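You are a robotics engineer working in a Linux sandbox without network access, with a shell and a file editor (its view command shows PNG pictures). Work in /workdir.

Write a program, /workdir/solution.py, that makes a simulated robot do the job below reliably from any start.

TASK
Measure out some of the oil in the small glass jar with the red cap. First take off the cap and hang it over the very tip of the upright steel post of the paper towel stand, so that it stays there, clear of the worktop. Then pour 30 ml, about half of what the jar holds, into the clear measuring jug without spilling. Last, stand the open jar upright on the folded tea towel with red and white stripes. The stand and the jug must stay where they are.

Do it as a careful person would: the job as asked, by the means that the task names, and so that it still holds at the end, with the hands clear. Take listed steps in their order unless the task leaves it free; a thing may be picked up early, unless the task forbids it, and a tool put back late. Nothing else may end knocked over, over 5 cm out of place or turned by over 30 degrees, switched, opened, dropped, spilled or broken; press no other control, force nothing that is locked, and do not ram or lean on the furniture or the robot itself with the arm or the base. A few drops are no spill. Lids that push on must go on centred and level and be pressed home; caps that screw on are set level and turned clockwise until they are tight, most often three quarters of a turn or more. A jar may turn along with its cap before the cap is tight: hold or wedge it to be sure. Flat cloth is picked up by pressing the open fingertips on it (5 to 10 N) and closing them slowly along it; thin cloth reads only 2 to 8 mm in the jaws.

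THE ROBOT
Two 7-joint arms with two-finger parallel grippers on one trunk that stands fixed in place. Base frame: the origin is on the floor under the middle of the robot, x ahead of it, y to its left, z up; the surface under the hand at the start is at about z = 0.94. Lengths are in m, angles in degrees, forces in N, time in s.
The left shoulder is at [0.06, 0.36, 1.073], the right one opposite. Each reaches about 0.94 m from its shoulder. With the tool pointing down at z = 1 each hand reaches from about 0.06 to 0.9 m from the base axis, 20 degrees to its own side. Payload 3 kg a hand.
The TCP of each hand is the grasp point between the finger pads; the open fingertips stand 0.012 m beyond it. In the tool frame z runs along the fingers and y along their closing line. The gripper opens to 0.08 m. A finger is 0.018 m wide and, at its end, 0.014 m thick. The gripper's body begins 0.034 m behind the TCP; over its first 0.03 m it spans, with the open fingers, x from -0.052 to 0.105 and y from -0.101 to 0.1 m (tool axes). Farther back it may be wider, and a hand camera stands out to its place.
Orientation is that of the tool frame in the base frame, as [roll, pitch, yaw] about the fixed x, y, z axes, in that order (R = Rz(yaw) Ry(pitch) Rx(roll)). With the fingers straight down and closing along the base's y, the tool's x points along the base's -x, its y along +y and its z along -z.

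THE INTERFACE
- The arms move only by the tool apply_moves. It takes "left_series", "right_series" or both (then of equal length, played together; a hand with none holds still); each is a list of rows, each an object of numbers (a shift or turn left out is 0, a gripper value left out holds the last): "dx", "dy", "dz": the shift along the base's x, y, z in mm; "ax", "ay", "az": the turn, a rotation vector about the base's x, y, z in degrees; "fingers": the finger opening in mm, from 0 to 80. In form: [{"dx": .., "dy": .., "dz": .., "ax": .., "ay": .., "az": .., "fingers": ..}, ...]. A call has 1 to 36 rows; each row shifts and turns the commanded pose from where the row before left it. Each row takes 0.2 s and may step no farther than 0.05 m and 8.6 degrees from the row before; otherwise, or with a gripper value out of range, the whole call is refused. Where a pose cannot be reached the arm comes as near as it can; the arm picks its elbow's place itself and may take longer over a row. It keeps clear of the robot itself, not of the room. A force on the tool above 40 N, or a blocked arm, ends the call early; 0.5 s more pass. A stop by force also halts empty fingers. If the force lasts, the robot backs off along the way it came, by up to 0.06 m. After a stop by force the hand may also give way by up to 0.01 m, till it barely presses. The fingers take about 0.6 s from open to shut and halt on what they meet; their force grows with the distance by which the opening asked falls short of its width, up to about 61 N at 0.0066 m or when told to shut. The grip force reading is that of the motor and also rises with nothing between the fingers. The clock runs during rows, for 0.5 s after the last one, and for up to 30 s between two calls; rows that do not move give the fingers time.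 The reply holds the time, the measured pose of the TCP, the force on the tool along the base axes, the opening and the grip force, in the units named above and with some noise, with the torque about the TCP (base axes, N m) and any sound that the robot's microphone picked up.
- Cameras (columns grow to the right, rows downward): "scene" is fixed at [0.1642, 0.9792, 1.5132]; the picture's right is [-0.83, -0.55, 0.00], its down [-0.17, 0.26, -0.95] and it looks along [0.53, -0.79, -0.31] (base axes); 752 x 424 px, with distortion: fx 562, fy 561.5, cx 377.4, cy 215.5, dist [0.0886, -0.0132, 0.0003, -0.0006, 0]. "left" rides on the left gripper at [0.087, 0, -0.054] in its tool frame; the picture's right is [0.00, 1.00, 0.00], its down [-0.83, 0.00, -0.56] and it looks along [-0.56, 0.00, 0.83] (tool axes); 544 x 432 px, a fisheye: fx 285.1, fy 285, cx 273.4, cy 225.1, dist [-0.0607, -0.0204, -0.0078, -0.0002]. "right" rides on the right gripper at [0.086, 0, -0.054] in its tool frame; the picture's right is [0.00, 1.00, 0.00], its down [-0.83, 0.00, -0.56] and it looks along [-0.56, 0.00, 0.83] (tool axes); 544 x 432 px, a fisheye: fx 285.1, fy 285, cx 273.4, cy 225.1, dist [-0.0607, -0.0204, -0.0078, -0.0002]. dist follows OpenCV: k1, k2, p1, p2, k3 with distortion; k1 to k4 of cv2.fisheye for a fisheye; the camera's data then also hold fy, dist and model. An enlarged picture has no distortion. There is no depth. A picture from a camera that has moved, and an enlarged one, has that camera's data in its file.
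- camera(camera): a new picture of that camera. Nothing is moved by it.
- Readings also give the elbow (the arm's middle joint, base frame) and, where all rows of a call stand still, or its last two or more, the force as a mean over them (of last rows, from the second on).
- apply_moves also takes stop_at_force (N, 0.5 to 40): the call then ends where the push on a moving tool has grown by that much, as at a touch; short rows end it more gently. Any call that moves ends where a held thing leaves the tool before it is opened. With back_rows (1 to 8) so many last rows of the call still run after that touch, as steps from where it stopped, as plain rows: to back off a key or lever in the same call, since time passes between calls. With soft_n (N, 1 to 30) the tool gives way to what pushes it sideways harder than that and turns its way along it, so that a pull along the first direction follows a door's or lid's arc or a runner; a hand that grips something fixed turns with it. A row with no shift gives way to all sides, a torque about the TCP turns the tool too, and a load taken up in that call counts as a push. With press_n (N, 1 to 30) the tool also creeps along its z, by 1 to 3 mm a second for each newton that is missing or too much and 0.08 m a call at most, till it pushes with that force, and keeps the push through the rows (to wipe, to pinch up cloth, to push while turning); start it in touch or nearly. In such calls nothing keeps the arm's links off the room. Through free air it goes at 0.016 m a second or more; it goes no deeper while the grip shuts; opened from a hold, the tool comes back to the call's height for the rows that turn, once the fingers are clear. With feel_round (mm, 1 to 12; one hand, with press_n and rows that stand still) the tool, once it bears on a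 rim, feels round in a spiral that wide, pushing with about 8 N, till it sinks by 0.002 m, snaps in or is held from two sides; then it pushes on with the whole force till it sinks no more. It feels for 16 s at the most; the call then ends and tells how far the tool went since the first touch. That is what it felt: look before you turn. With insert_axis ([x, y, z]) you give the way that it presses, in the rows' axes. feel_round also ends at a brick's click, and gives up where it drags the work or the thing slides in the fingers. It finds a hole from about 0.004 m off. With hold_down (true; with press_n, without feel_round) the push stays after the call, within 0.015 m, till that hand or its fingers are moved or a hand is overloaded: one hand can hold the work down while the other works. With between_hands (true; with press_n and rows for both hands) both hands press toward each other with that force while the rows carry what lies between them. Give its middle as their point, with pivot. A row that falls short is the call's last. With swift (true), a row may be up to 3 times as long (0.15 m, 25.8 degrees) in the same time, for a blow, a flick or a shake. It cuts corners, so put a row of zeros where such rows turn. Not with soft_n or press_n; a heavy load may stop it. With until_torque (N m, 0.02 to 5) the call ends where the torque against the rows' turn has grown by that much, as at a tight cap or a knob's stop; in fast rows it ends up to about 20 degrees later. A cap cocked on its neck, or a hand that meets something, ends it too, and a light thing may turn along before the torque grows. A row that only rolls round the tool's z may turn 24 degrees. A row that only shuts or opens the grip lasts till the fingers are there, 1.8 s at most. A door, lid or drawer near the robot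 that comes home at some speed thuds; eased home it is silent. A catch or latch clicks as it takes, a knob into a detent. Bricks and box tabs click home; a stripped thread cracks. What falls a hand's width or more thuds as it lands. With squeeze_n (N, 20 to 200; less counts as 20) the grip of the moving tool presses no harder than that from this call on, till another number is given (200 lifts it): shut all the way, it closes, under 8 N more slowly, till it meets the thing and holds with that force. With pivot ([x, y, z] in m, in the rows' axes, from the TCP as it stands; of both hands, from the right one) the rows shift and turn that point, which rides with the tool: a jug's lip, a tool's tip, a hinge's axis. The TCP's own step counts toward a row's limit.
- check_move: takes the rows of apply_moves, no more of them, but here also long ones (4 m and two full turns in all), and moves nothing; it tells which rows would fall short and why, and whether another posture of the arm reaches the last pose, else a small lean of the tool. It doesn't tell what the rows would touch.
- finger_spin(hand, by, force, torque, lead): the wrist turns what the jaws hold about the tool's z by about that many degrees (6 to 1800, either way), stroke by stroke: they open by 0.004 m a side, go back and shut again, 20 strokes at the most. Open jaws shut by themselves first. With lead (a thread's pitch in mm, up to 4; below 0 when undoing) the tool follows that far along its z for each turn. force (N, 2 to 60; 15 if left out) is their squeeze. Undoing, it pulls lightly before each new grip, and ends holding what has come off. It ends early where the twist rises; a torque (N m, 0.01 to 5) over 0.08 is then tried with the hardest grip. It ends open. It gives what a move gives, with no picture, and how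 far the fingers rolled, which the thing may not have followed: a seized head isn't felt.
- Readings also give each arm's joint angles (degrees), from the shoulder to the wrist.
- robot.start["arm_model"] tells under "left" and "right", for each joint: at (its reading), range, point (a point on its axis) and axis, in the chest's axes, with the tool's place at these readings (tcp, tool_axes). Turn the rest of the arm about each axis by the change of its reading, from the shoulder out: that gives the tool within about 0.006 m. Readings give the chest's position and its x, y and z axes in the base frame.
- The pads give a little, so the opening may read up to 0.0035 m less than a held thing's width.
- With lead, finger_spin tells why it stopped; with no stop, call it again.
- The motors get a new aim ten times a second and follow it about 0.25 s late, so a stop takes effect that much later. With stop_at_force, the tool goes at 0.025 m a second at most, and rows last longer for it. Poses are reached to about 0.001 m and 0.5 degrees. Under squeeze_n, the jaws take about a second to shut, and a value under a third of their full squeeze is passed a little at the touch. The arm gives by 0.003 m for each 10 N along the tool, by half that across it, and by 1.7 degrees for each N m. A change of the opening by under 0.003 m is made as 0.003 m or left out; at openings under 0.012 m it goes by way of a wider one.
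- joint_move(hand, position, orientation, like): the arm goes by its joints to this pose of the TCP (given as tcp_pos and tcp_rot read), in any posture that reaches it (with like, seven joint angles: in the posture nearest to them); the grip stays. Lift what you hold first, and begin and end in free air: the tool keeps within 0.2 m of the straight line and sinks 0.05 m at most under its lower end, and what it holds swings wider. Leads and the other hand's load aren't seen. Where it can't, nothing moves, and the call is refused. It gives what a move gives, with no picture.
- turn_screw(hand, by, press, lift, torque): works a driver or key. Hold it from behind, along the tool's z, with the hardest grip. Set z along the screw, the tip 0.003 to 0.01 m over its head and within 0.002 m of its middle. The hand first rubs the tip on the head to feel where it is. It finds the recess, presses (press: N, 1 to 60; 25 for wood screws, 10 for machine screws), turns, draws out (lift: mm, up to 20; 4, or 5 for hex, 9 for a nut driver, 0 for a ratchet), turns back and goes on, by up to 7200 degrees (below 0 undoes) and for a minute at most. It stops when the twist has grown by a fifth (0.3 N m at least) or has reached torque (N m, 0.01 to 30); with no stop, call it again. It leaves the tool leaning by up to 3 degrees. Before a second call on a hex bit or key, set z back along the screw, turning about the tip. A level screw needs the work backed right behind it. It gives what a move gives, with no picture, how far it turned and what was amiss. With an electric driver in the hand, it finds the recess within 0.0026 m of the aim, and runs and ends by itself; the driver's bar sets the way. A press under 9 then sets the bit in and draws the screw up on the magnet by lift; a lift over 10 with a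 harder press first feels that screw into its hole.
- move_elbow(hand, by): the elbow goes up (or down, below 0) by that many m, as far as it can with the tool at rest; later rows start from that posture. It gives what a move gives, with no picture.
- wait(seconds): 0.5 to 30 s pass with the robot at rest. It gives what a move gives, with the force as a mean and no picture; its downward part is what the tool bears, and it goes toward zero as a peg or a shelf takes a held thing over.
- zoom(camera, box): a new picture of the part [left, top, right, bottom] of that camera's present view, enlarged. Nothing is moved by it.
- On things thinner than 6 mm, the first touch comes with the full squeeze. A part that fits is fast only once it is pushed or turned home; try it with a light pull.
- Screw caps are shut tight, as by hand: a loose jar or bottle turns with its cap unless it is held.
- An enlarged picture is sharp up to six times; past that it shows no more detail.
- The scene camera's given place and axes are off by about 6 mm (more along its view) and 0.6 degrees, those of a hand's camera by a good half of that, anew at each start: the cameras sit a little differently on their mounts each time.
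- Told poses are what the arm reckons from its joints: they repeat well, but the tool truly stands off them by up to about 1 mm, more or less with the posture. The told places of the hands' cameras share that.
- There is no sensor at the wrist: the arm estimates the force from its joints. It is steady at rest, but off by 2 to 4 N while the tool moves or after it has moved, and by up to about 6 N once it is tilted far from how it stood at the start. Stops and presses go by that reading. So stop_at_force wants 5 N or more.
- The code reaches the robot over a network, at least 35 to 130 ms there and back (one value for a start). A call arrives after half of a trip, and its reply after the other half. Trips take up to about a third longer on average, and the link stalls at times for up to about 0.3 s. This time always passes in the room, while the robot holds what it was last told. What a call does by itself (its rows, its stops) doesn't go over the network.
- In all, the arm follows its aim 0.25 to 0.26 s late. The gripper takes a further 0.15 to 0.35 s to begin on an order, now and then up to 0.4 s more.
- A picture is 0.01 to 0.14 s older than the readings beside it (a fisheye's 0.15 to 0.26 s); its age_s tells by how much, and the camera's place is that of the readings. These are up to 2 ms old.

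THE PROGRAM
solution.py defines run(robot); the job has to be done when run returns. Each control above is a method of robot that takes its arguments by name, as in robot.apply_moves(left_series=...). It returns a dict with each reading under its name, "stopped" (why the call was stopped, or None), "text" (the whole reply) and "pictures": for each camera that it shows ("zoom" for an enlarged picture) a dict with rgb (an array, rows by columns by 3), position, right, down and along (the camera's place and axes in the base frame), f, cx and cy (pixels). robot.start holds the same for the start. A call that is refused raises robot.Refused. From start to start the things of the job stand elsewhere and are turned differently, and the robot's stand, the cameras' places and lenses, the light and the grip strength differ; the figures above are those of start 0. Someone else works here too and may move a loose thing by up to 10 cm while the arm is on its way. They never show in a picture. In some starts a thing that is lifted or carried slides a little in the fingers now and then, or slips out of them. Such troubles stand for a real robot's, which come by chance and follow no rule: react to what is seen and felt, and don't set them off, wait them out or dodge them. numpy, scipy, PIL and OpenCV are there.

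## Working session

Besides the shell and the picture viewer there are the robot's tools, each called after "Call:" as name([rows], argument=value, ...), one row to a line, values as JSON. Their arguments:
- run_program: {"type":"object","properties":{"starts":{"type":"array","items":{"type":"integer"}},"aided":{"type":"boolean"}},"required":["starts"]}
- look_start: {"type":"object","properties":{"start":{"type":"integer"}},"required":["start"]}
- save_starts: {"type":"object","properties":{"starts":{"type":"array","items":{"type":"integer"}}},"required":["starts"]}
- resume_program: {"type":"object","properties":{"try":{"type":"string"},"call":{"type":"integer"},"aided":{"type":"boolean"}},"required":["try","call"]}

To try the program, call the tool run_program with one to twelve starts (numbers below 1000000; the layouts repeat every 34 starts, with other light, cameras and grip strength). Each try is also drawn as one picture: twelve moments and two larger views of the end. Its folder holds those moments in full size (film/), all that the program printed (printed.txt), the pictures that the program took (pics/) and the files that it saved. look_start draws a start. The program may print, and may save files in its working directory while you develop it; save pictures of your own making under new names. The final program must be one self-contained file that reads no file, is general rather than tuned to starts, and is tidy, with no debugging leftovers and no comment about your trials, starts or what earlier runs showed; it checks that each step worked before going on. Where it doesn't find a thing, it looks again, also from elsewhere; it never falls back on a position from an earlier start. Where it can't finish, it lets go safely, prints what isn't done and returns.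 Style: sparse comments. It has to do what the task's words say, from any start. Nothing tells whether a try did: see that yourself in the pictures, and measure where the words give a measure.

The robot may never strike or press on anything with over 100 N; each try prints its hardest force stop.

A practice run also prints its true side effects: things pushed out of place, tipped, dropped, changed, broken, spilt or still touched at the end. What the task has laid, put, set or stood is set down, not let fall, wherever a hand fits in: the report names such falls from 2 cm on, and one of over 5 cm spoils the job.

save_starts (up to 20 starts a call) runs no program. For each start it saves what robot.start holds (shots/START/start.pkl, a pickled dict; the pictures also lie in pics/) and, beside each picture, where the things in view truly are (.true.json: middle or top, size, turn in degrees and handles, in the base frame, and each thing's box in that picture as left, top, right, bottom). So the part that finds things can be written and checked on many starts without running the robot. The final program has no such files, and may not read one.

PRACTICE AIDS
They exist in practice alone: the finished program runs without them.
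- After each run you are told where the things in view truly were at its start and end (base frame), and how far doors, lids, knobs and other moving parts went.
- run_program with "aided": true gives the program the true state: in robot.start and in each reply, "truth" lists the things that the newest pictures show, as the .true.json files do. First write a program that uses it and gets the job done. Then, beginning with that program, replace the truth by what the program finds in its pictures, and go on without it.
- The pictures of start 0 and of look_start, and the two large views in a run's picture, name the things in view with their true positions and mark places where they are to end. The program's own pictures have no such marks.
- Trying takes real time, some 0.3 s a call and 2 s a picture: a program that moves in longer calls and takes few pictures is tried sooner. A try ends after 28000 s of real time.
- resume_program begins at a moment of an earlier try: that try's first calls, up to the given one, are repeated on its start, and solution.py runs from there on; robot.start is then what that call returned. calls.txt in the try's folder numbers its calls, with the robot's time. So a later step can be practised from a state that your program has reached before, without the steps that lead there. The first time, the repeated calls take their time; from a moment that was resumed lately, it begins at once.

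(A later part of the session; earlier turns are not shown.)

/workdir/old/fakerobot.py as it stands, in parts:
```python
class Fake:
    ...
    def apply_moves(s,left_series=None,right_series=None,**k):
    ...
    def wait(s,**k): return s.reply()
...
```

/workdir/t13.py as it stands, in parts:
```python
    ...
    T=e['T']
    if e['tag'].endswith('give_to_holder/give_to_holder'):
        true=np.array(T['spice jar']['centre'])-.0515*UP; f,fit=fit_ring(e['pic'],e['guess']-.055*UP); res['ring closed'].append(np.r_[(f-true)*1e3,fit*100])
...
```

```bash
cd /workdir && awk '/^[0-9]/{n=$1} n>=44 && n<=122' runs/028_start162/dev.txt | cut -c1-200 | sed 's/attempt\/open_jar\///; s/give_to_holder\/give_to_holder/gth/' | grep -v -E "reach/bend joint .* dq" | head -70
```

```text
45   PIC pick_jar/look_round/look_over right {} TRUE foot [0.569, -0.135, 0.9115] 90 -22.0 cap [0.587, -0.093, 0.972] 90
      find_cap (([0.5851, -0.0974, 0.963] [0.318, 0.9481, 0.0]) 0.7523) (1.0s)
      find_lie [0.342, 0.9397, 0.0] (0.5s)
48   PIC pick_jar/pick_lying_jar/take_fallen/see_cap right {} TRUE foot [0.569, -0.135, 0.9115] 90 -22.0 cap [0.587, -0.093, 0.972] 90
      fit_cap ([0.5888, -0.0858, 0.963] 0.7097) (0.0s)
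49 pick_jar/pick_lying_jar/take_fallen/approach/slide apply 96.5 right [0.5726, -0.1296, 1.0037] F [-0.6, 1.0, 1.2] w 0.0802 0.0798  
50 pick_jar/pick_lying_jar/take_fallen/approach/feel apply 99.1 right [0.5727, -0.1299, 0.9638] F [-1.2, 3.2, 0.5] w 0.0802 0.0798  
51 pick_jar/pick_lying_jar/take_fallen/grip apply 101.0 right [0.5726, -0.1299, 0.9633] F [-1.3, 2.8, 0.4] w 0.0802 0.0441  
52 pick_jar/pick_lying_jar/take_fallen/shift/slide apply 104.0 right [0.573, -0.1296, 1.0436] F [-1.2, 4.3, -2.9] w 0.0802 0.0441  
53 take_by_cap/pass_jar/back_off/shift/slide apply 105.4 left [0.3988, 0.4028, 1.4169] F [1.2, 2.0, 0.5] w 0.0802 0.0441  
56 take_by_cap/pass_jar/show_jar/slide apply 110.9 right [0.3997, -0.0002, 1.3246] F [-3.0, -0.9, -0.3] w 0.0802 0.0441  
60   PIC take_by_cap/pass_jar/sight_jar left {'right': [0.3997, -0.0003, 1.265]} TRUE foot [0.399, 0.0, 1.2665] 1 46.0 cap [0.399, 0.001, 1.373] 1
      fit_ring ([0.3997, -0.0003, 1.2817] 0.34) (0.0s)
61   PIC take_by_cap/pass_jar/sight_jar left {'right': [0.3997, -0.0003, 1.265]} TRUE foot [0.399, 0.0, 1.2665] 1 46.0 cap [0.399, 0.001, 1.373] 1
      fit_ring ([0.3998, -0.0003, 1.2557] 0.2696) (0.0s)
62 take_by_cap/pass_jar/take_jar/approach/slide apply 118.1 left [0.3999, 0.0376, 1.2906] F [1.4, 2.8, 3.5] w 0.0802 0.0441  
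63 take_by_cap/pass_jar/take_jar/approach/feel apply 120.8 left [0.3998, -0.0024, 1.2902] F [3.1, 3.1, 3.4] w 0.0802 0.0441  
64 take_by_cap/pass_jar/take_jar/shut_on/grip apply 122.8 left [0.3989, -0.0022, 1.2902] F [1.6, 4.0, 3.0] w 0.0445 0.0441  
65 take_by_cap/pass_jar/take_jar/let_go/grip apply 124.4 right [0.3995, -0.0006, 1.3241] F [-2.8, 0.6, 1.7] w 0.0445 0.06  
66 take_by_cap/pass_jar/take_jar/let_go/feel apply 126.2 right [0.3991, -0.0201, 1.3241] F [-2.4, 1.8, 1.1] w 0.0445 0.06  
67 take_by_cap/pass_jar/take_jar/let_go/slide apply 128.7 right [0.4, -0.0897, 1.3237] F [-2.8, 0.5, 1.7] w 0.0445 0.06  
68 take_by_cap/pass_jar/take_jar/let_go/grip apply 130.4 right [0.4, -0.0898, 1.3237] F [-2.8, 0.4, 1.7] w 0.0445 0.0802  
73   PIC take_by_cap/grip_cap/see_cap right {'left': [0.3998, -0.0003, 1.2647]} TRUE foot [0.399, 0.0, 1.2665] 1 46.0 cap [0.399, 0.001, 1.373] 1
      fit_cap ([0.3994, -0.0009, 1.3739] 0.9983) (0.4s)
74 take_by_cap/grip_cap/approach/slide apply 138.1 right [0.3995, -0.0009, 1.4034] F [-0.9, 2.0, 0.3] w 0.0445 0.0802  
75 take_by_cap/grip_cap/approach/feel apply 140.9 right [0.3997, -0.0004, 1.3646] F [-1.8, 1.2, 1.6] w 0.0445 0.0802  
76 take_by_cap/grip_cap/shut_on/grip apply 142.9 right [0.3992, -0.0003, 1.3645] F [-0.5, 2.0, 1.3] w 0.0445 0.038  
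77 take_by_cap/let_go/grip apply 144.6 left [0.3992, -0.0025, 1.2902] F [2.9, 1.7, 1.9] w 0.0604 0.038  
78 take_by_cap/let_go/feel apply 146.4 left [0.3998, 0.0174, 1.2899] F [0.9, 3.0, 1.8] w 0.0604 0.038  
79 take_by_cap/let_go/slide apply 148.2 left [0.3997, 0.088, 1.2902] F [3.3, 1.2, 2.6] w 0.0604 0.038  
80 take_by_cap/let_go/grip apply 149.9 left [0.3997, 0.0879, 1.2902] F [3.0, 1.3, 2.9] w 0.0802 0.038  
85   PIC gth/hanging_foot/see_cap right {'right': [0.3994, 0.0, 1.2643]} TRUE foot [0.4, 0.0, 1.2635] 0 -44.0 cap [0.4, 0.0, 1.37] 0
      fit_cap ([0.3995, -0.0003, 1.3689] 0.7893) (0.0s)
86   PIC gth left {'right': [0.3995, -0.0003, 1.2629]} TRUE foot [0.4, 0.0, 1.2635] 0 -44.0 cap [0.4, 0.0, 1.37] 0
      fit_label (269.6707 [0.3995, -0.0003, 1.2629] 0.0) (0.0s)
92   PIC gth/hanging_foot/see_cap right {'right': [0.4002, 0.0006, 1.2647]} TRUE foot [0.399, 0.001, 1.2645] 1 136.0 cap [0.399, 0.001, 1.371] 1
      fit_cap ([0.4002, 0.0002, 1.372] 0.5286) (0.0s)
93   PIC gth left {'right': [0.4002, 0.0002, 1.266]} TRUE foot [0.399, 0.001, 1.2645] 1 136.0 cap [0.399, 0.001, 1.371] 1
      fit_label (54.887 [0.3997, 0.0002, 1.2615] 0.6834999918937683) (0.0s)
98   PIC gth/hanging_foot/see_cap right {'right': [0.3995, 0.001, 1.2652]} TRUE foot [0.398, 0.001, 1.2635] 1 171.0 cap [0.398, 0.0, 1.37] 1
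      fit_cap ([0.3998, 0.0011, 1.3712] 0.6966) (0.0s)
99   PIC gth left {'right': [0.3998, 0.0011, 1.2652]} TRUE foot [0.398, 0.001, 1.2635] 1 171.0 cap [0.398, 0.0, 1.37] 1
      fit_label (89.7763 [0.3988, 0.0011, 1.2602] 0.866599977016449) (0.0s)
100 gth/take_jar/approach/slide apply 173.2 left [0.4004, 0.0392, 1.3069] F [2.1, 1.6, 2.2] w 0.0802 0.038  
101 gth/take_jar/approach/feel apply 175.8 left [0.4002, -0.0006, 1.307] F [0.5, 2.7, 2.0] w 0.0802 0.038  
102 gth/take_jar/shut_on/grip apply 177.6 left [0.3994, -0.0009, 1.3069] F [-2.5, 3.4, 2.3] w 0.0448 0.038  
103 gth/take_jar/let_go/grip apply 179.3 right [0.4021, -0.0004, 1.3617] F [8.1, 4.3, 0.6] w 0.0448 0.0532  
104 gth/take_jar/let_go/feel apply 180.6 right [0.4017, -0.0002, 1.3643] F [2.0, 2.5, -0.9] w 0.0448 0.0536 stopped in row 4 (right hand): the force on the t
105 gth/take_jar/let_go/slide apply 181.4 right [0.399, -0.0019, 1.3631] F [7.4, 4.1, 2.3] w 0.0448 0.0536  
106 gth/take_jar/let_go/slide apply 184.2 right [0.3985, -0.0001, 1.3624] F [2.2, 5.5, 3.2] w 0.0448 0.0543  
107 gth/take_jar/let_go/slide apply 186.9 right [0.4002, -0.0023, 1.3624] F [4.4, -1.6, 4.0] w 0.0445 0.0536  
108 gth/take_jar/let_go/feel apply 188.3 right [0.4002, -0.0015, 1.3669] F [2.0, -0.3, -0.4] w 0.0445 0.054 stopped in row 4 (right hand): the force on the t
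109 gth/take_jar/let_go/slide apply 189.1 right [0.399, -0.002, 1.3644] F [3.0, -0.3, 6.6] w 0.0445 0.0536  
110 gth/take_jar/let_go/slide apply 192.0 right [0.4, -0.002, 1.3621] F [3.7, -2.9, 11.2] w 0.0448 0.0536  
111 gth/take_jar/let_go/slide apply 194.5 right [0.3995, -0.0012, 1.3622] F [7.4, 1.1, 11.1] w 0.0448 0.0536  
112 gth/take_jar/let_go/feel apply 196.2 right [0.4001, -0.0001, 1.3695] F [2.8, 2.6, -0.8] w 0.0448 0.0536 stopped in row 5 (right hand): the force on the t
DRAW BACK the right hand did not come free
113 attempt/draw_back/draw_back/grip apply 197.9 right [0.4029, 0.0002, 1.3696] F [14.8, 7.1, -1.9] w 0.0448 0.0787  
114 attempt/draw_back/draw_back/back_off/shift/slide apply 199.2 right [0.4059, 0.0022, 1.3858] F [0.5, 0.9, -4.4] w 0.0448 0.0798 stopped in row 4 (right hand): the force on the tool passed its limit
115 attempt/draw_back/draw_back/park/reach/bend joint 200.7 right [0.4033, -0.0056, 1.3823] F [1.6, 2.8, -0.1] w 0.0448 0.0794 stopped (left hand): the force on the tool passed its limit at 46 N (the 
116 take_by_cap/grip_cap/reach/bend joint 202.4 right [0.3865, -0.0186, 1.3978] F [1.9, 2.9, -2.0] w 0.0452 0.0798 stopped (right hand): the force on the tool passed its limit at 43 N
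DRAW BACK the right arm was stopped: stopped (right hand): the force on the tool passed its limit at 43 N (the readings are from after the stop); the commanded pose is now the measured one
117 attempt/draw_back/draw_back/grip apply 203.8 right [0.3866, -0.0197, 1.3972] F [-0.9, 3.0, -2.1] w 0.0452 0.0798  
118 attempt/draw_back/draw_back/back_off/shift/slide apply 205.1 right [0.3873, -0.016, 1.4171] F [-1.6, 4.4, -0.9] w 0.0452 0.0794 stopped in row 4 (right hand): the force on the tool passed its limi
119 attempt/draw_back/draw_back/park/reach/bend joint 206.3 right [0.3913, -0.027, 1.4115] F [-3.1, 3.9, -0.1] w 0.0452 0.0794 stopped (right hand): the force on the tool passed its limit at 56 N (the
120 take_by_cap/grip_cap/reach/bend joint 207.9 right [0.3814, -0.0411, 1.4307] F [3.4, -7.3, 6.4] w 0.0464 0.0802 stopped (right hand): the force on the tool passed its limit at 59 N
DRAW BACK the right arm was stopped: stopped (right hand): the force on the tool passed its limit at 59 N (the readings are from after the stop) (hand on the other arm); the commanded pose is now the 
121 attempt/draw_back/draw_back/grip apply 209.3 right [0.3832, -0.0372, 1.4294] F [-4.7, 1.6, 6.7] w 0.046 0.0798  
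122 attempt/draw_back/draw_back/back_off/shift/slide apply 210.6 right [0.3838, -0.0349, 1.4503] F [0.2, 2.0, -0.7] w 0.0456 0.0798 stopped in row 4 (right hand): the force on the tool passed its limi
```

```bash
cd /workdir && sed -n '100,106p' runs/028_start162/calls.txt | cut -c1-220; ls runs/02[0-2]_start118 runs/019_start118; cat runs/022_start118/printed.txt | head -30; ls old
```

```text
100 173.2 s apply_moves
101 175.8 s apply_moves
102 177.6 s apply_moves
103 179.3 s apply_moves
104 180.6 s apply_moves
105 181.4 s apply_moves
106 184.2 s apply_moves
runs/019_start118:
calls.txt
film
film.png
pics
printed.txt
solution.py

runs/020_start118:
calls.txt
film
film.png
pics
printed.txt
solution.py

runs/021_start118:
calls.txt
film
film.png
printed.txt
solution.py

runs/022_start118:
calls.txt
film
film.png
printed.txt
solution.py
open [0.4028, -0.0017, 1.3609] [179.8, -0.3, -95.1] [7.4, 1.0, 1.2] 0.0529 L [0.397, -0.0024, 1.3067] [-4.3, 0.5, 0.0] 
twist [0.4025, -0.0022, 1.3609] [180.0, -0.4, -99.4] [8.1, 0.4, -0.4] 0.0529 L [0.3967, -0.0019, 1.3065] [-4.5, 1.6, -0.1] 
twist [0.4029, -0.0031, 1.3608] [179.9, -0.5, -106.4] [6.0, -4.1, 0.8] 0.0529 L [0.3984, 0.0003, 1.3067] [-3.7, 5.2, -0.3] 
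twist [0.4026, -0.0035, 1.3607] [179.8, -0.4, -112.6] [2.7, -6.5, -0.3] 0.0533 L [0.3996, 0.0016, 1.3069] [-1.3, 6.5, -0.7] 
twist [0.4002, -0.0004, 1.3612] [179.7, -0.3, -119.1] [0.6, -0.9, -1.1] 0.0536 L [0.4004, -0.0017, 1.3065] [2.9, -2.0, -2.1] 
twist [0.4002, -0.0004, 1.3611] [179.7, -0.3, -125.1] [-0.9, -1.2, -0.6] 0.0536 L [0.4004, -0.0017, 1.3066] [2.8, -2.0, -2.2] 
twist [0.4004, -0.0005, 1.3611] [179.7, -0.3, -113.1] [-1.5, 1.5, 0.2] 0.0536 L [0.4004, -0.0017, 1.3066] [2.6, -2.1, -2.2] 
twist [0.4005, -0.0005, 1.3611] [179.6, -0.3, -101.3] [0.2, 2.0, -0.9] 0.0536 L [0.4004, -0.0017, 1.3066] [2.9, -2.0, -2.0] 
twist [0.4004, -0.0004, 1.361] [179.6, -0.3, -89.2] [0.1, 0.7, -0.1] 0.0536 L [0.4004, -0.0017, 1.3066] [2.8, -2.0, -2.1] 
twist [0.4001, -0.0008, 1.3617] [179.9, -0.2, -77.1] [-1.7, 0.5, -0.2] 0.0536 L [0.4002, -0.0017, 1.3064] [2.8, -2.0, -2.1] 
twist [0.4001, -0.0001, 1.3617] [179.8, -0.2, -64.9] [0.5, 1.4, 0.4] 0.0536 L [0.4002, -0.0017, 1.3064] [2.8, -2.3, -2.2] 
twist [0.4, -0.0003, 1.3615] [179.9, -0.3, -95.2] [0.2, 1.3, -1.4] 0.0536 L [0.4002, -0.0017, 1.3064] [2.8, -2.0, -2.3] 
up [0.4003, -0.0007, 1.3937] [179.9, -0.3, -95.1] [0.4, 2.1, -2.3] 0.0536 L [0.4002, -0.0017, 1.3064] [2.8, -2.3, -2.2] 
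aid_eyes.py
e1.py
e2.py
e3.py
e4.py
e5.py
f_find_v1.py
f_find_v2.py
fakerobot.py
h_job_v1.py
kin.py
lib0.py
lib1.py
src_012
src_012b
src_015
src_017
src_018
src_023
t1.py
t3.py
```

```bash
cd /workdir && cat > exp_head.py <<'E'
import numpy as np, cv2
class X:
    def __init__(s, robot): s.r = robot
    def go(s, tag, rows, hand="right", **k):
        r = s.r.apply_moves(**{hand + "_series": rows}, **k)
        print(tag, r["right_tcp_pos"], r["right_tcp_rot"][2], r["right_contact_force"], r["right_grip_width"], "L", r["left_tcp_pos"], r["left_contact_force"], (r["stopped"] or "")[:30])
        return r
E
cat exp_head.py - > solution.py <<'E'
def run(robot):
    x = X(robot)
    x.go("open", [{"fingers": 54}, {}, {}, {}], squeeze_n=200)
    robot.wait(seconds=0.5)
    a = robot.zoom(camera="right", box=[180, 200, 370, 390])["pictures"]["zoom"]["rgb"]
    b = robot.zoom(camera="left", box=[150, 242, 390, 431])["pictures"]["zoom"]["rgb"]
    c = robot.camera(camera="left")["pictures"]["left"]["rgb"]
    cv2.imwrite("z.jpg", np.hstack([cv2.resize(i, (int(i.shape[1] * 500 / i.shape[0]), 500)) for i in (a, b, c)])[..., ::-1])
    x.go("shut", [{"fingers": 0}, {}, {}, {}], squeeze_n=20)
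    x.go("open", [{"fingers": 54}, {}, {}, {}], squeeze_n=200)
    x.go("wider", [{"fingers": 66}, {}, {}, {}], squeeze_n=200)
    x.go("wider", [{"fingers": 80}, {}, {}, {}], squeeze_n=200)
E
```

```text
(no output)
```

Call:
resume_program(try="028_start162", call=102)

```text
start 162: the program ran to its end; ended at 189 s after 9 calls; force stops 0; side effects: spice is still touched; spice/cap is still touched; picture: runs/029_start162/film.png
truly, at the start (base frame, m): spice jar middle [0.563, -0.153, 0.991], turned 23.0 degrees; lid middle [0.563, -0.153, 1.037], turned 23.0 degrees; paper towel stand middle [0.742, -0.059, 1.097], turned 26.0 degrees; measuring jug middle [0.598, 0.171, 1.012], turned -101.0 degrees; folded tea towel middle [0.705, 0.397, 0.948], turned 179.0 degrees
truly, at the end (base frame, m): spice jar middle [0.394, -0.006, 1.315], turned 170.0 degrees; lid middle [0.391, -0.009, 1.361], turned 170.0 degrees; paper towel stand middle [0.742, -0.059, 1.097], turned 26.0 degrees; measuring jug middle [0.598, 0.171, 1.012], turned -101.0 degrees; folded tea towel middle [0.705, 0.397, 0.948], turned 179.0 degrees
open [0.4019, -0.0003, 1.3614] 125.0 [8.1, 4.3, 0.6] 0.0532 L [0.3962, -0.0038, 1.3071] [-7.0, -1.9, 2.9] 
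shut [0.4002, -0.0011, 1.3612] 125.3 [2.1, 0.6, 0.1] 0.038 L [0.3997, -0.0006, 1.3064] [0.8, 3.1, 2.0] 
open [0.4018, -0.0006, 1.3611] 125.0 [8.9, 3.8, 0.8] 0.0532 L [0.3964, -0.0037, 1.3068] [-7.9, -1.7, 4.0] 
wider [0.4053, -0.0001, 1.3607] 124.7 [10.5, 7.7, -0.3] 0.0654 L [0.3954, -0.0053, 1.3067] [-9.3, -3.3, 2.7] 
wider [0.4086, 0.0014, 1.3602] 124.4 [12.3, 7.7, 0.2] 0.0787 L [0.3941, -0.0063, 1.3067] [-10.7, -4.1, 1.3]
```

```bash
cd /workdir && ls runs | tail -3 && ls runs/029_start162 && cat solution.py | tail -15
```

```text
028_start161
028_start162
029_start162
calls.txt
film
film.png
pics
printed.txt
solution.py
z.jpg
        r = s.r.apply_moves(**{hand + "_series": rows}, **k)
        print(tag, r["right_tcp_pos"], r["right_tcp_rot"][2], r["right_contact_force"], r["right_grip_width"], "L", r["left_tcp_pos"], r["left_contact_force"], (r["stopped"] or "")[:30])
        return r
def run(robot):
    x = X(robot)
    x.go("open", [{"fingers": 54}, {}, {}, {}], squeeze_n=200)
    robot.wait(seconds=0.5)
    a = robot.zoom(camera="right", box=[180, 200, 370, 390])["pictures"]["zoom"]["rgb"]
    b = robot.zoom(camera="left", box=[150, 242, 390, 431])["pictures"]["zoom"]["rgb"]
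    c = robot.camera(camera="left")["pictures"]["left"]["rgb"]
    cv2.imwrite("z.jpg", np.hstack([cv2.resize(i, (int(i.shape[1] * 500 / i.shape[0]), 500)) for i in (a, b, c)])[..., ::-1])
    x.go("shut", [{"fingers": 0}, {}, {}, {}], squeeze_n=20)
    x.go("open", [{"fingers": 54}, {}, {}, {}], squeeze_n=200)
    x.go("wider", [{"fingers": 66}, {}, {}, {}], squeeze_n=200)
    x.go("wider", [{"fingers": 80}, {}, {}, {}], squeeze_n=200)
```

View /workdir/runs/029_start162/z.jpg

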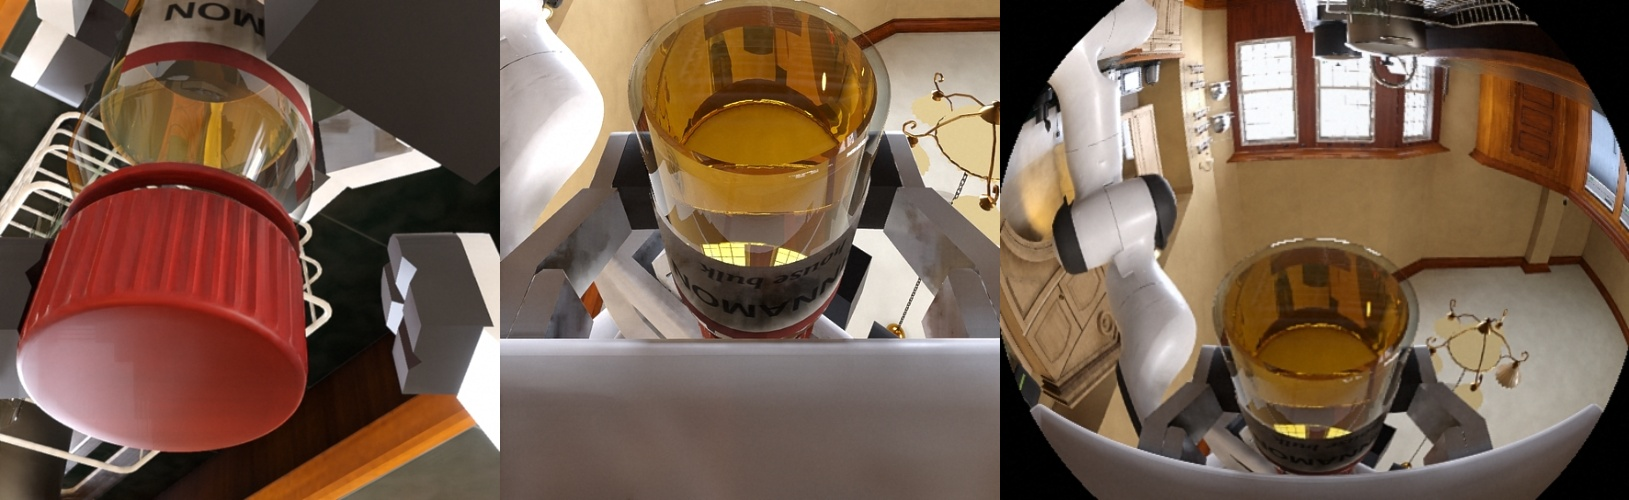

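```bash
cd /workdir && cat >> exp_head.py <<'E'
TX, TY = np.array([-0.574, 0.819, 0]), np.array([0.819, 0.574, 0])
def sh(v): return dict(dx=float(v[0]), dy=float(v[1]), dz=float(v[2]))
def ro(v): return dict(ax=float(v[0]), ay=float(v[1]), az=float(v[2]))
E
cat exp_head.py - > solution.py <<'E'
def run(robot):
    x = X(robot)
    x.go("open", [{"fingers": 54}, {}, {}, {}], squeeze_n=200)
    x.go("follow", [sh(TY * 2)] * 3)
    for i in range(5):
        x.go("side", [sh(TX * 2)] * 2)
    for i in range(5):
        x.go("back", [sh(-TX * 4)] * 2)
E
```

```text
(no output)
```

Call:
resume_program(try="028_start162", call=102)

```text
start 162: the program ran to its end; ended at 190 s after 12 calls; force stops 0; side effects: spice is still touched; spice/cap is still touched; picture: runs/030_start162/film.png
truly, at the start (base frame, m): spice jar middle [0.563, -0.153, 0.991], turned 23.0 degrees; lid middle [0.563, -0.153, 1.037], turned 23.0 degrees; paper towel stand middle [0.742, -0.059, 1.097], turned 26.0 degrees; measuring jug middle [0.598, 0.171, 1.012], turned -101.0 degrees; folded tea towel middle [0.705, 0.397, 0.948], turned 179.0 degrees
truly, at the end (base frame, m): spice jar middle [0.402, -0.007, 1.316], turned 171.0 degrees; lid middle [0.402, -0.01, 1.362], turned 171.0 degrees; paper towel stand middle [0.742, -0.059, 1.097], turned 26.0 degrees; measuring jug middle [0.598, 0.171, 1.012], turned -101.0 degrees; folded tea towel middle [0.705, 0.397, 0.948], turned 179.0 degrees
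open [0.4019, -0.0003, 1.3614] 125.0 [8.1, 4.3, 0.6] 0.0532 L [0.3962, -0.0038, 1.3071] [-7.0, -1.9, 2.9] 
follow [0.4054, 0.0023, 1.3615] 125.2 [2.4, 2.5, -0.6] 0.0536 L [0.3987, -0.0016, 1.3069] [-1.7, 1.4, 2.1] 
side [0.4048, 0.0038, 1.3614] 125.2 [5.9, -2.1, 0.2] 0.0536 L [0.3985, -0.0003, 1.3068] [-5.2, 4.8, 1.0] 
side [0.4039, 0.0053, 1.3617] 125.1 [9.2, -6.0, 0.4] 0.0536 L [0.3979, 0.0009, 1.3069] [-7.0, 9.3, 1.4] 
side [0.4032, 0.0065, 1.362] 125.1 [12.0, -9.6, 1.0] 0.0536 L [0.3973, 0.002, 1.3071] [-9.5, 13.1, 0.8] 
side [0.4023, 0.0083, 1.3618] 125.0 [15.3, -13.5, 1.4] 0.0536 L [0.3965, 0.0034, 1.3074] [-13.1, 16.6, -0.1] 
side [0.4021, 0.0101, 1.362] 125.0 [16.5, -18.1, 0.7] 0.0536 L [0.3964, 0.0046, 1.3072] [-15.6, 20.2, -0.3] 
back [0.4033, 0.0071, 1.3617] 125.2 [11.3, -8.1, 1.0] 0.0536 L [0.3972, 0.0023, 1.3071] [-9.0, 12.7, -0.7] 
back [0.4046, 0.004, 1.3618] 125.3 [4.7, 0.6, 0.7] 0.0536 L [0.3984, -0.0003, 1.307] [-4.2, 4.7, 0.6] 
back [0.4064, 0.0008, 1.3612] 125.4 [-1.5, 6.6, -0.2] 0.0536 L [0.3995, -0.0031, 1.3066] [2.6, -3.0, 1.1] 
back [0.4076, -0.0027, 1.3612] 125.5 [-8.4, 16.2, -0.5] 0.0536 L [0.4004, -0.0058, 1.3063] [7.6, -11.2, 2.4] 
back [0.409, -0.0064, 1.3615] 125.5 [-12.6, 21.5, -4.2] 0.054 L [0.4015, -0.0079, 1.3069] [13.2, -16.7, 4.2]
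```

```bash
cd /workdir && cat exp_head.py - > solution.py <<'E'
def run(robot):
    x = X(robot)
    x.go("open", [{"fingers": 54}, {}, {}, {}], squeeze_n=200)
    for i in range(8):
        x.go("cw", [ro([0, 0, -4])] * 2)
    x.go("back", [ro([0, 0, 8])] * 8)
    for i in range(6):
        x.go("ccw", [ro([0, 0, 4])] * 2)
E
```

```text
(no output)
```

Call:
resume_program(try="028_start162", call=102)

```text
start 162: the program ran to its end; ended at 197 s after 16 calls; force stops 0; side effects: spice is still touched; spice/cap is still touched; picture: runs/031_start162/film.png
truly, at the start (base frame, m): spice jar middle [0.563, -0.153, 0.991], turned 23.0 degrees; lid middle [0.563, -0.153, 1.037], turned 23.0 degrees; paper towel stand middle [0.742, -0.059, 1.097], turned 26.0 degrees; measuring jug middle [0.598, 0.171, 1.012], turned -101.0 degrees; folded tea towel middle [0.705, 0.397, 0.948], turned 179.0 degrees
truly, at the end (base frame, m): spice jar middle [0.4, -0.012, 1.313], turned 115.0 degrees; lid middle [0.399, -0.011, 1.361], turned -139.0 degrees; paper towel stand middle [0.742, -0.059, 1.097], turned 26.0 degrees; measuring jug middle [0.598, 0.171, 1.012], turned -101.0 degrees; folded tea towel middle [0.705, 0.397, 0.948], turned 179.0 degrees
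open [0.4019, -0.0003, 1.3614] 125.0 [8.1, 4.3, 0.6] 0.0532 L [0.3962, -0.0038, 1.3071] [-7.0, -1.9, 2.9] 
cw [0.4025, -0.0014, 1.3612] 118.4 [9.2, 1.5, 0.2] 0.0532 L [0.3962, -0.0024, 1.3068] [-7.0, 2.3, 1.7] 
cw [0.4021, -0.0025, 1.3614] 112.5 [9.2, 0.3, -1.2] 0.0532 L [0.3956, -0.0016, 1.307] [-8.7, 5.0, 1.9] 
cw [0.4022, -0.0028, 1.3617] 105.1 [8.2, -2.7, -0.3] 0.0532 L [0.3958, 0.0003, 1.3071] [-6.6, 7.8, 1.1] 
cw [0.4037, -0.0052, 1.3618] 95.9 [11.6, -9.0, -0.2] 0.0532 L [0.3973, 0.0027, 1.307] [-7.5, 12.2, 1.7] 
cw [0.4031, -0.0071, 1.3621] 87.1 [10.8, -15.4, 1.3] 0.0528 L [0.3977, 0.005, 1.3074] [-8.3, 18.9, 0.6] 
cw [0.4028, -0.0066, 1.3621] 79.5 [9.8, -15.8, -0.1] 0.0528 L [0.398, 0.0051, 1.3075] [-8.7, 20.1, 1.1] 
cw [0.4022, -0.0068, 1.3625] 72.5 [7.3, -18.3, -0.2] 0.0528 L [0.3978, 0.0057, 1.3076] [-5.8, 21.4, 2.7] 
cw [0.4021, -0.008, 1.363] 63.3 [8.9, -23.3, -0.9] 0.0524 L [0.399, 0.0085, 1.3084] [-7.9, 26.3, 0.8] 
back [0.4041, -0.0064, 1.3621] 125.2 [12.8, -13.8, -1.2] 0.0536 L [0.3974, 0.0037, 1.3076] [-11.3, 17.4, 1.9] 
ccw [0.404, -0.0054, 1.3621] 133.2 [11.7, -11.2, -1.5] 0.054 L [0.3974, 0.0033, 1.3076] [-10.7, 15.0, 1.8] 
ccw [0.4037, -0.0049, 1.3621] 141.1 [10.9, -11.4, -2.2] 0.054 L [0.3976, 0.0028, 1.3075] [-9.4, 13.9, 2.0] 
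ccw [0.4031, -0.0044, 1.3621] 149.2 [11.1, -9.3, -0.2] 0.0543 L [0.398, 0.0024, 1.3072] [-8.9, 13.4, 1.3] 
ccw [0.4026, -0.0043, 1.3621] 157.4 [8.7, -8.0, -1.4] 0.0543 L [0.3982, 0.0018, 1.3072] [-6.9, 11.6, 1.0] 
ccw [0.4023, -0.0032, 1.362] 165.4 [6.2, -7.1, -0.2] 0.0543 L [0.3989, 0.0021, 1.3068] [-6.2, 11.6, 0.7] 
ccw [0.4019, -0.0031, 1.3617] 173.3 [5.2, -6.8, -0.3] 0.0543 L [0.3994, 0.0019, 1.3063] [-4.0, 9.9, 0.7]
```

```bash
cd /workdir && awk '/^[0-9]/{n=$1} n>=123 && n<=140' runs/028_start162/dev.txt | cut -c1-250 | sed 's/attempt\///' | head -24; cat exp_head.py - > solution.py <<'E'
def run(robot):
    x = X(robot)
    x.go("open", [{"fingers": 54}, {}, {}, {}], squeeze_n=200)
    for i in range(4):
        x.go("down", [sh([0, 0, -1.5])] * 2)
    x.go("up", [sh([0, 0, 3])] * 4)
    for i in range(4):
        x.go("tilt y+", [ro(TY * 3)] * 2)
    x.go("back", [ro(-TY * 6)] * 4)
    for i in range(4):
        x.go("tilt y-", [ro(-TY * 3)] * 2)
    x.go("back", [ro(TY * 6)] * 4)
    for i in range(3):
        x.go("tilt x+", [ro(TX * 3)] * 2)
    x.go("back", [ro(-TX * 6)] * 3)
    for i in range(3):
        x.go("tilt x-", [ro(-TX * 3)] * 2)
    x.go("back", [ro(TX * 6)] * 3)
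E
```

```text
123 draw_back/draw_back/park/reach/bend joint_move RAISED joint_move was refused: it found no way there; nothing moved 210.6 [0.3773, -0.0467, 1.3815] [0.3838, -0.0349, 1.4503]
124 draw_back/draw_back/park/reach/bend apply 217.5 right [0.4265, -0.1378, 1.4509] F [-1.3, 2.8, 0.3] w 0.0456 0.0798  
125 draw_back/draw_back/park/reach/bend joint 219.0 right [0.4387, -0.288, 1.4534] F [0.2, 1.0, 0.4] w 0.0456 0.0798  dq 0
126 draw_back/draw_back/park/reach/bend joint 220.5 right [0.4201, -0.3898, 1.373] F [0.8, 1.7, 1.2] w 0.0452 0.0798  dq 0
127 put_jar_back/pass_jar/back_off/shift/slide apply 221.8 right [0.3982, -0.4022, 1.4165] F [0.4, 2.4, -0.9] w 0.0452 0.0798  
128 put_jar_back/pass_jar/show_jar/reach/bend joint 223.1 left [0.3995, 0.048, 1.3061] F [2.5, 3.6, 0.7] w 0.0452 0.0798  dq 0
129 put_jar_back/pass_jar/show_jar/slide apply 224.5 left [0.3994, -0.0019, 1.3064] F [2.2, 2.0, -0.5] w 0.0452 0.0798  
130 put_jar_back/pass_jar/stand_by/reach/bend joint 226.3 right [0.404, -0.215, 1.3326] F [-1.8, 1.9, 1.0] w 0.0452 0.0798  dq 1
131 put_jar_back/pass_jar/stand_by/reach/bend joint 228.1 right [0.4001, -0.1194, 1.2853] F [-2.2, -0.5, 3.7] w 0.0452 0.0798  dq 1
133   PIC put_jar_back/pass_jar/sight_jar right {'left': [0.3999, 0.0004, 1.2648]} TRUE foot [0.401, -0.005, 1.2745] 3 157.0 cap [0.403, -0.005, 1.381] 3
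      fit_ring ([0.4005, 0.0005, 1.2733] 0.2762) (0.0s)
134   PIC put_jar_back/pass_jar/sight_jar right {'left': [0.3999, 0.0004, 1.2648]} TRUE foot [0.401, -0.005, 1.2745] 3 157.0 cap [0.403, -0.005, 1.381] 3
      fit_ring ([0.4007, 0.0005, 1.2732] 0.215) (0.0s)
135 put_jar_back/pass_jar/take_jar/approach/slide apply 231.3 right [0.3995, -0.0369, 1.2822] F [-2.2, -3.4, 2.5] w 0.0452 0.0798  
136 put_jar_back/pass_jar/take_jar/approach/feel apply 234.1 right [0.4, 0.0027, 1.2817] F [-1.4, 0.5, 1.8] w 0.0452 0.0798  
137 put_jar_back/pass_jar/take_jar/shut_on/grip apply 235.9 right [0.3996, 0.0028, 1.2817] F [-3.2, -0.6, 1.2] w 0.0452 0.0456  
138 put_jar_back/pass_jar/take_jar/let_go/grip apply 237.4 left [0.3998, -0.0018, 1.3069] F [1.7, 2.9, 2.6] w 0.0612 0.0456  
139 put_jar_back/pass_jar/take_jar/let_go/feel apply 239.2 left [0.3994, 0.018, 1.3068] F [2.8, 2.0, 2.0] w 0.0612 0.0456  
140 put_jar_back/pass_jar/take_jar/let_go/slide apply 241.0 left [0.3995, 0.088, 1.3063] F [1.5, 4.0, 3.4] w 0.0612 0.0456  
```

Call:
resume_program(try="028_start162", call=102)

```text
start 162: the program ran to its end; ended at 204 s after 24 calls; force stops 0; side effects: spice is still touched; picture: runs/032_start162/film.png
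truly, at the start (base frame, m): spice jar middle [0.563, -0.153, 0.991], turned 23.0 degrees; lid middle [0.563, -0.153, 1.037], turned 23.0 degrees; paper towel stand middle [0.742, -0.059, 1.097], turned 26.0 degrees; measuring jug middle [0.598, 0.171, 1.012], turned -101.0 degrees; folded tea towel middle [0.705, 0.397, 0.948], turned 179.0 degrees
truly, at the end (base frame, m): spice jar middle [0.4, -0.004, 1.314], turned 165.0 degrees; lid middle [0.399, -0.007, 1.36], turned 166.0 degrees; paper towel stand middle [0.742, -0.059, 1.097], turned 26.0 degrees; measuring jug middle [0.598, 0.171, 1.012], turned -101.0 degrees; folded tea towel middle [0.705, 0.397, 0.948], turned 179.0 degrees
.9] 
down [0.4017, -0.0009, 1.36] 125.0 [8.9, 5.7, 3.2] 0.0532 L [0.396, -0.004, 1.3055] [-8.3, -2.2, 3.0] 
down [0.4016, -0.0011, 1.3581] 125.0 [10.3, 6.5, 5.8] 0.0532 L [0.3963, -0.004, 1.3039] [-9.5, -1.0, 0.6] 
down [0.4018, -0.001, 1.357] 125.0 [9.0, 5.4, 9.1] 0.0532 L [0.3965, -0.0039, 1.3028] [-8.5, -1.1, -2.2] 
down [0.402, -0.0008, 1.3556] 125.1 [9.6, 4.8, 13.4] 0.0532 L [0.3964, -0.0036, 1.3015] [-8.1, -1.1, -7.0] 
up [0.4022, -0.0003, 1.3614] 125.1 [5.8, 7.0, -1.5] 0.0532 L [0.3965, -0.0034, 1.307] [-5.7, -1.1, -0.1] 
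tilt y+ [0.4031, -0.0026, 1.3609] 124.9 [9.9, 1.3, -1.8] 0.0532 L [0.3972, -0.0017, 1.3074] [-8.3, 2.0, 0.9] 
tilt y+ [0.4041, -0.0053, 1.3603] 124.9 [8.4, -4.7, -4.0] 0.0536 L [0.3978, 0.0011, 1.3081] [-7.8, 8.8, 3.5] 
tilt y+ [0.4048, -0.0071, 1.3594] 124.8 [9.4, -11.8, -5.9] 0.054 L [0.3978, 0.0033, 1.3091] [-8.0, 14.9, 6.3] 
tilt y+ [0.4065, -0.0087, 1.358] 125.0 [9.3, -17.6, -7.9] 0.054 L [0.3987, 0.0059, 1.3102] [-8.2, 21.8, 10.6] 
back [0.4029, -0.0018, 1.3613] 124.1 [9.0, 1.7, -2.8] 0.0532 L [0.3972, -0.0022, 1.3082] [-9.2, 0.9, 2.5] 
tilt y- [0.4017, -0.0001, 1.3619] 124.2 [8.2, 6.7, -1.2] 0.0532 L [0.3966, -0.0039, 1.3079] [-7.0, -3.5, 1.9] 
tilt y- [0.401, 0.0015, 1.3619] 124.6 [5.1, 10.9, -1.0] 0.0532 L [0.3966, -0.0053, 1.3082] [-6.2, -7.4, 2.8] 
tilt y- [0.3991, 0.0039, 1.3613] 125.1 [4.4, 14.2, -1.7] 0.0528 L [0.3963, -0.0075, 1.3077] [-3.6, -12.9, 1.9] 
tilt y- [0.3979, 0.0054, 1.3609] 125.5 [2.9, 20.6, -1.2] 0.0528 L [0.3966, -0.0093, 1.3081] [-2.0, -15.8, 2.9] 
back [0.403, -0.0015, 1.3609] 123.8 [6.2, 4.0, -1.2] 0.0532 L [0.3975, -0.0025, 1.3069] [-6.4, 0.7, 1.3] 
tilt x+ [0.4027, -0.0016, 1.3599] 123.7 [7.8, 5.1, -3.4] 0.0532 L [0.3973, -0.003, 1.3079] [-9.6, 1.9, 4.0] 
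tilt x+ [0.4022, -0.0013, 1.3586] 123.9 [6.9, 3.6, -6.6] 0.0532 L [0.3976, -0.0023, 1.3095] [-5.9, 0.4, 7.8] 
tilt x+ [0.402, -0.0015, 1.3578] 123.9 [6.1, 2.2, -10.9] 0.0532 L [0.398, -0.0015, 1.311] [-4.1, 0.4, 11.1] 
back [0.403, -0.0011, 1.3603] 124.1 [8.3, 4.3, 1.1] 0.0532 L [0.3978, -0.0026, 1.3059] [-6.5, 0.3, -0.2] 
tilt x- [0.4018, -0.0022, 1.3614] 124.1 [7.5, 3.5, 1.7] 0.0532 L [0.3978, -0.0023, 1.3056] [-4.8, 0.6, -1.5] 
tilt x- [0.401, -0.0031, 1.3618] 124.3 [3.8, 0.8, 3.0] 0.0536 L [0.3989, -0.0005, 1.3057] [-3.1, 3.7, -3.2] 
tilt x- [0.3997, -0.0009, 1.3618] 125.7 [1.0, 0.1, -1.1] 0.054 L [0.4004, -0.0013, 1.3069] [1.4, 1.6, 0.1] 
back [0.399, -0.0019, 1.3629] 125.5 [-0.2, 1.8, -0.7] 0.054 L [0.4002, -0.0013, 1.307] [1.6, 2.6, 0.5]
```

```bash
cd /workdir && cat exp_head.py - > solution.py <<'E'
def run(robot):
    x = X(robot)
    x.go("open", [{"fingers": 54}, {}, {}, {}], squeeze_n=200)
    for i in range(4):
        x.go("tilt x-", [ro(-TX * 3)] * 2)
    x.go("back", [ro(TX * 6)] * 4)
    x.go("up", [sh([0, 0, 5])] * 4, stop_at_force=10)
    r = x.go("down", [sh([0, 0, -5])] * 4, stop_at_force=10)
    out = []
    for i in range(60):
        robot.apply_moves(right_series=[{"az": -2.3 if i < 30 else 2.9}, {"fingers": 0}, {}, {}], squeeze_n=200)
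        r = robot.apply_moves(right_series=[{"fingers": 54}, {}, {}, {}])
        out.append(round(float(np.hypot(r["left_tcp_pos"][0] - 0.4, r["left_tcp_pos"][1] + 0.001)) * 1000, 1))
    print(out)
E
```

```text
(no output)
```

Call:
resume_program(try="028_start162", call=102)

```text
start 162: the program ran to its end; ended at 453 s after 128 calls; force stops 0; side effects: spice is still touched; spice/cap is still touched; picture: runs/033_start162/film.png
truly, at the start (base frame, m): spice jar middle [0.563, -0.153, 0.991], turned 23.0 degrees; lid middle [0.563, -0.153, 1.037], turned 23.0 degrees; paper towel stand middle [0.742, -0.059, 1.097], turned 26.0 degrees; measuring jug middle [0.598, 0.171, 1.012], turned -101.0 degrees; folded tea towel middle [0.705, 0.397, 0.948], turned 179.0 degrees
truly, at the end (base frame, m): spice jar middle [0.396, -0.006, 1.315], turned 165.0 degrees; lid middle [0.395, -0.007, 1.362], turned -121.0 degrees; paper towel stand middle [0.742, -0.059, 1.097], turned 26.0 degrees; measuring jug middle [0.598, 0.171, 1.012], turned -101.0 degrees; folded tea towel middle [0.705, 0.397, 0.948], turned 179.0 degrees
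open [0.4019, -0.0003, 1.3614] 125.0 [8.1, 4.3, 0.6] 0.0532 L [0.3962, -0.0038, 1.3071] [-7.0, -1.9, 2.9] 
tilt x- [0.4013, -0.0013, 1.362] 125.1 [8.5, 3.8, 2.0] 0.0532 L [0.3967, -0.0029, 1.3061] [-5.8, 0.1, 2.2] 
tilt x- [0.4005, -0.0024, 1.362] 124.8 [5.7, 1.9, 1.9] 0.0536 L [0.3982, -0.0016, 1.3056] [-5.3, 3.0, 1.6] 
tilt x- [0.3996, -0.0034, 1.3621] 124.9 [2.2, -1.4, 4.3] 0.054 L [0.3998, 0.0, 1.3056] [0.6, 5.1, 2.0] 
tilt x- [0.3983, -0.004, 1.362] 124.8 [-1.4, -3.1, 3.1] 0.054 L [0.4015, 0.0019, 1.306] [4.0, 7.1, 1.2] 
back [0.4009, -0.0016, 1.3605] 125.2 [3.9, 3.4, -3.4] 0.0536 L [0.3976, -0.0029, 1.3084] [-2.6, -0.1, 2.3] 
up [0.4013, -0.0006, 1.3647] 125.2 [2.8, 3.0, -0.3] 0.0536 L [0.3967, -0.0032, 1.3114] [0.3, 1.1, -0.4] stopped in row 3 (right hand):
down [0.4004, -0.0008, 1.3614] 125.3 [0.4, 1.1, 0.7] 0.054 L [0.3964, -0.0032, 1.3085] [2.8, 2.7, -0.1] stopped in row 3 (right hand):
[6.5, 7.5, 7.6, 8.2, 7.6, 8.3, 7.7, 8.0, 7.5, 7.6, 7.0, 6.9, 6.0, 6.6, 6.7, 7.0, 6.8, 6.9, 6.8, 5.3, 5.3, 4.8, 4.7, 4.4, 4.6, 4.1, 4.3, 4.2, 4.2, 4.2, 4.2, 6.8, 4.1, 7.1, 7.3, 7.3, 7.4, 8.1, 7.8, 8.2, 7.9, 8.1, 8.5, 7.9, 7.7, 8.2, 8.5, 8.1, 7.8, 7.7, 7.8, 7.5, 7.5, 7.3, 6.7, 6.8, 6.5, 6.5, 5.7, 5.7]
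```

```bash
cd /workdir && cat exp_head.py - > solution.py <<'E'
def run(robot):
    x = X(robot)
    x.go("open", [{"fingers": 54}, {}, {}, {}], squeeze_n=200)
    x.go("up", [sh([0, 0, 5])] * 4, stop_at_force=10)
E
```

```text
(no output)
```

Call:
resume_program(try="028_start162", call=101)

```text
start 162: the program ran to its end; ended at 179 s after 2 calls; force stops 0; side effects: spice/cap is still touched; picture: runs/034_start162/film.png
truly, at the start (base frame, m): spice jar middle [0.563, -0.153, 0.991], turned 23.0 degrees; lid middle [0.563, -0.153, 1.037], turned 23.0 degrees; paper towel stand middle [0.742, -0.059, 1.097], turned 26.0 degrees; measuring jug middle [0.598, 0.171, 1.012], turned -101.0 degrees; folded tea towel middle [0.705, 0.397, 0.948], turned 179.0 degrees
truly, at the end (base frame, m): spice jar middle [0.393, -0.003, 1.335], turned 171.0 degrees; lid middle [0.392, -0.004, 1.381], turned 171.0 degrees; paper towel stand middle [0.742, -0.059, 1.097], turned 26.0 degrees; measuring jug middle [0.598, 0.171, 1.012], turned -101.0 degrees; folded tea towel middle [0.705, 0.397, 0.948], turned 179.0 degrees
open [0.3994, -0.0006, 1.3614] 125.4 [-1.4, 1.4, -0.3] 0.054 L [0.4, -0.0006, 1.3071] [0.6, 2.7, 2.1] 
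up [0.3997, -0.0006, 1.3808] 125.4 [-1.4, 1.3, -2.5] 0.054 L [0.3999, -0.0006, 1.3072] [0.4, 2.7, 2.2]
```

Call:
resume_program(try="028_start162", call=76)

```text
start 162: the program ran to its end; ended at 146 s after 2 calls; force stops 0; side effects: spice is still touched; spice/cap is still touched; picture: runs/035_start162/film.png
truly, at the start (base frame, m): spice jar middle [0.563, -0.153, 0.991], turned 23.0 degrees; lid middle [0.563, -0.153, 1.037], turned 23.0 degrees; paper towel stand middle [0.742, -0.059, 1.097], turned 26.0 degrees; measuring jug middle [0.598, 0.171, 1.012], turned -101.0 degrees; folded tea towel middle [0.705, 0.397, 0.948], turned 179.0 degrees
truly, at the end (base frame, m): spice jar middle [0.4, 0.004, 1.322], turned 46.0 degrees; lid middle [0.401, 0.007, 1.368], turned 46.0 degrees; paper towel stand middle [0.742, -0.059, 1.097], turned 26.0 degrees; measuring jug middle [0.598, 0.171, 1.012], turned -101.0 degrees; folded tea towel middle [0.705, 0.397, 0.948], turned 179.0 degrees
open [0.3996, -0.0023, 1.364] -0.3 [-0.4, -0.7, 0.4] 0.054 L [0.3999, -0.0008, 1.2904] [2.2, 5.9, 3.0] 
up [0.4, -0.0017, 1.3674] -0.2 [-1.2, -0.5, -1.4] 0.054 L [0.4001, -0.0, 1.2936] [1.3, 5.0, 4.1] stopped in row 3 (right hand):
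```

```bash
cd /workdir && cat > exp_loop.py <<'E'
def trial(robot, mode):
    if mode == "soft":
        robot.apply_moves(right_series=[{"fingers": 0}, {}, {}, {}], squeeze_n=30)
    if mode == "near":
        robot.apply_moves(right_series=[{"fingers": 44}, {}, {}], squeeze_n=200)
    a = robot.apply_moves(right_series=[{"fingers": 0}, {}, {}, {}], squeeze_n=200)
    r = robot.apply_moves(right_series=[{"fingers": 80}, {}, {}], squeeze_n=200)
    return a["right_grip_width"], np.linalg.norm(np.array(r["left_tcp_pos"]) - robot.start["left_tcp_pos"]) * 1000

def run(robot):
    rnd = np.random.default_rng(SEED)
    at, out = np.zeros(4), []
    for i in range(N):
        w, d = trial(robot, MODE)
        out.append(round(w * 1000, 1))
        if d > 3:
            print("STUCK at", i, d, at)
            break
        new = rnd.uniform(-1, 1, 4) * [1.5, 2, 2, 12]
        robot.apply_moves(right_series=[dict(zip(("dx", "dy", "dz", "az"), map(float, (new - at) / 3)))] * 3)
        at = new
    print(MODE, len(out), "widths", min(out), max(out), out[:5])
E
(echo 'import numpy as np; MODE="soft"; N=100; SEED=0'; cat exp_loop.py) > solution.py
```

```text
(no output)
```

Call:
resume_program(try="028_start162", call=75)

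```text
start 162: the program ran to its end; ended at 370 s after 115 calls; force stops 0; side effects: spice is still touched; spice/cap is still touched; picture: runs/036_start162/film.png
truly, at the start (base frame, m): spice jar middle [0.563, -0.153, 0.991], turned 23.0 degrees; lid middle [0.563, -0.153, 1.037], turned 23.0 degrees; paper towel stand middle [0.742, -0.059, 1.097], turned 26.0 degrees; measuring jug middle [0.598, 0.171, 1.012], turned -101.0 degrees; folded tea towel middle [0.705, 0.397, 0.948], turned 179.0 degrees
truly, at the end (base frame, m): spice jar middle [0.397, -0.01, 1.319], turned 45.0 degrees; lid middle [0.396, -0.016, 1.365], turned 45.0 degrees; paper towel stand middle [0.742, -0.059, 1.097], turned 26.0 degrees; measuring jug middle [0.598, 0.171, 1.012], turned -101.0 degrees; folded tea towel middle [0.705, 0.397, 0.948], turned 179.0 degrees
STUCK at 28 5.576737397439437 [ -1.37846787   0.92802478   0.45749299 -11.31923124]
soft 29 widths 38.0 38.8 [38.4, 38.4, 38.4, 38.8, 38.8]
```

```bash
cd /workdir && python3 - <<'E'
s=open('exp_loop.py').read()
s=s.replace('''a = robot.apply_moves(right_series=[{"fingers": 0}, {}, {}, {}], squeeze_n=200)''','''a = robot.apply_moves(right_series=[{"fingers": 0}, {}, {}, {}], squeeze_n=mode if isinstance(mode, int) else 200)''')
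s=s.replace('''    for i in range(N):
        w, d = trial(robot, MODE)''','''    for i in range(N):
        w, d = trial(robot, MODE[i * len(MODE) // N])''')
open('exp_loop.py','w').write(s)
E
(echo 'import numpy as np; MODE=[30, 30, 40, 200]; N=400; SEED=0'; cat exp_loop.py) > solution.py
```

```text
(no output)
```

Call:
resume_program(try="028_start162", call=75)

```text
start 162: the program ran to its end; ended at 290 s after 68 calls; force stops 0; side effects: spice is still touched; spice/cap is still touched; picture: runs/037_start162/film.png
truly, at the start (base frame, m): spice jar middle [0.563, -0.153, 0.991], turned 23.0 degrees; lid middle [0.563, -0.153, 1.037], turned 23.0 degrees; paper towel stand middle [0.742, -0.059, 1.097], turned 26.0 degrees; measuring jug middle [0.598, 0.171, 1.012], turned -101.0 degrees; folded tea towel middle [0.705, 0.397, 0.948], turned 179.0 degrees
truly, at the end (base frame, m): spice jar middle [0.399, 0.009, 1.32], turned 45.0 degrees; lid middle [0.398, 0.016, 1.365], turned 45.0 degrees; paper towel stand middle [0.742, -0.059, 1.097], turned 26.0 degrees; measuring jug middle [0.598, 0.171, 1.012], turned -101.0 degrees; folded tea towel middle [0.705, 0.397, 0.948], turned 179.0 degrees
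STUCK at 22 3.5156791662493294 [-0.25603245  0.93793429  0.84457151 10.36943248]
[30, 30, 40, 200] 23 widths 38.0 38.8 [38.4, 38.4, 38.8, 38.8, 38.8]
```

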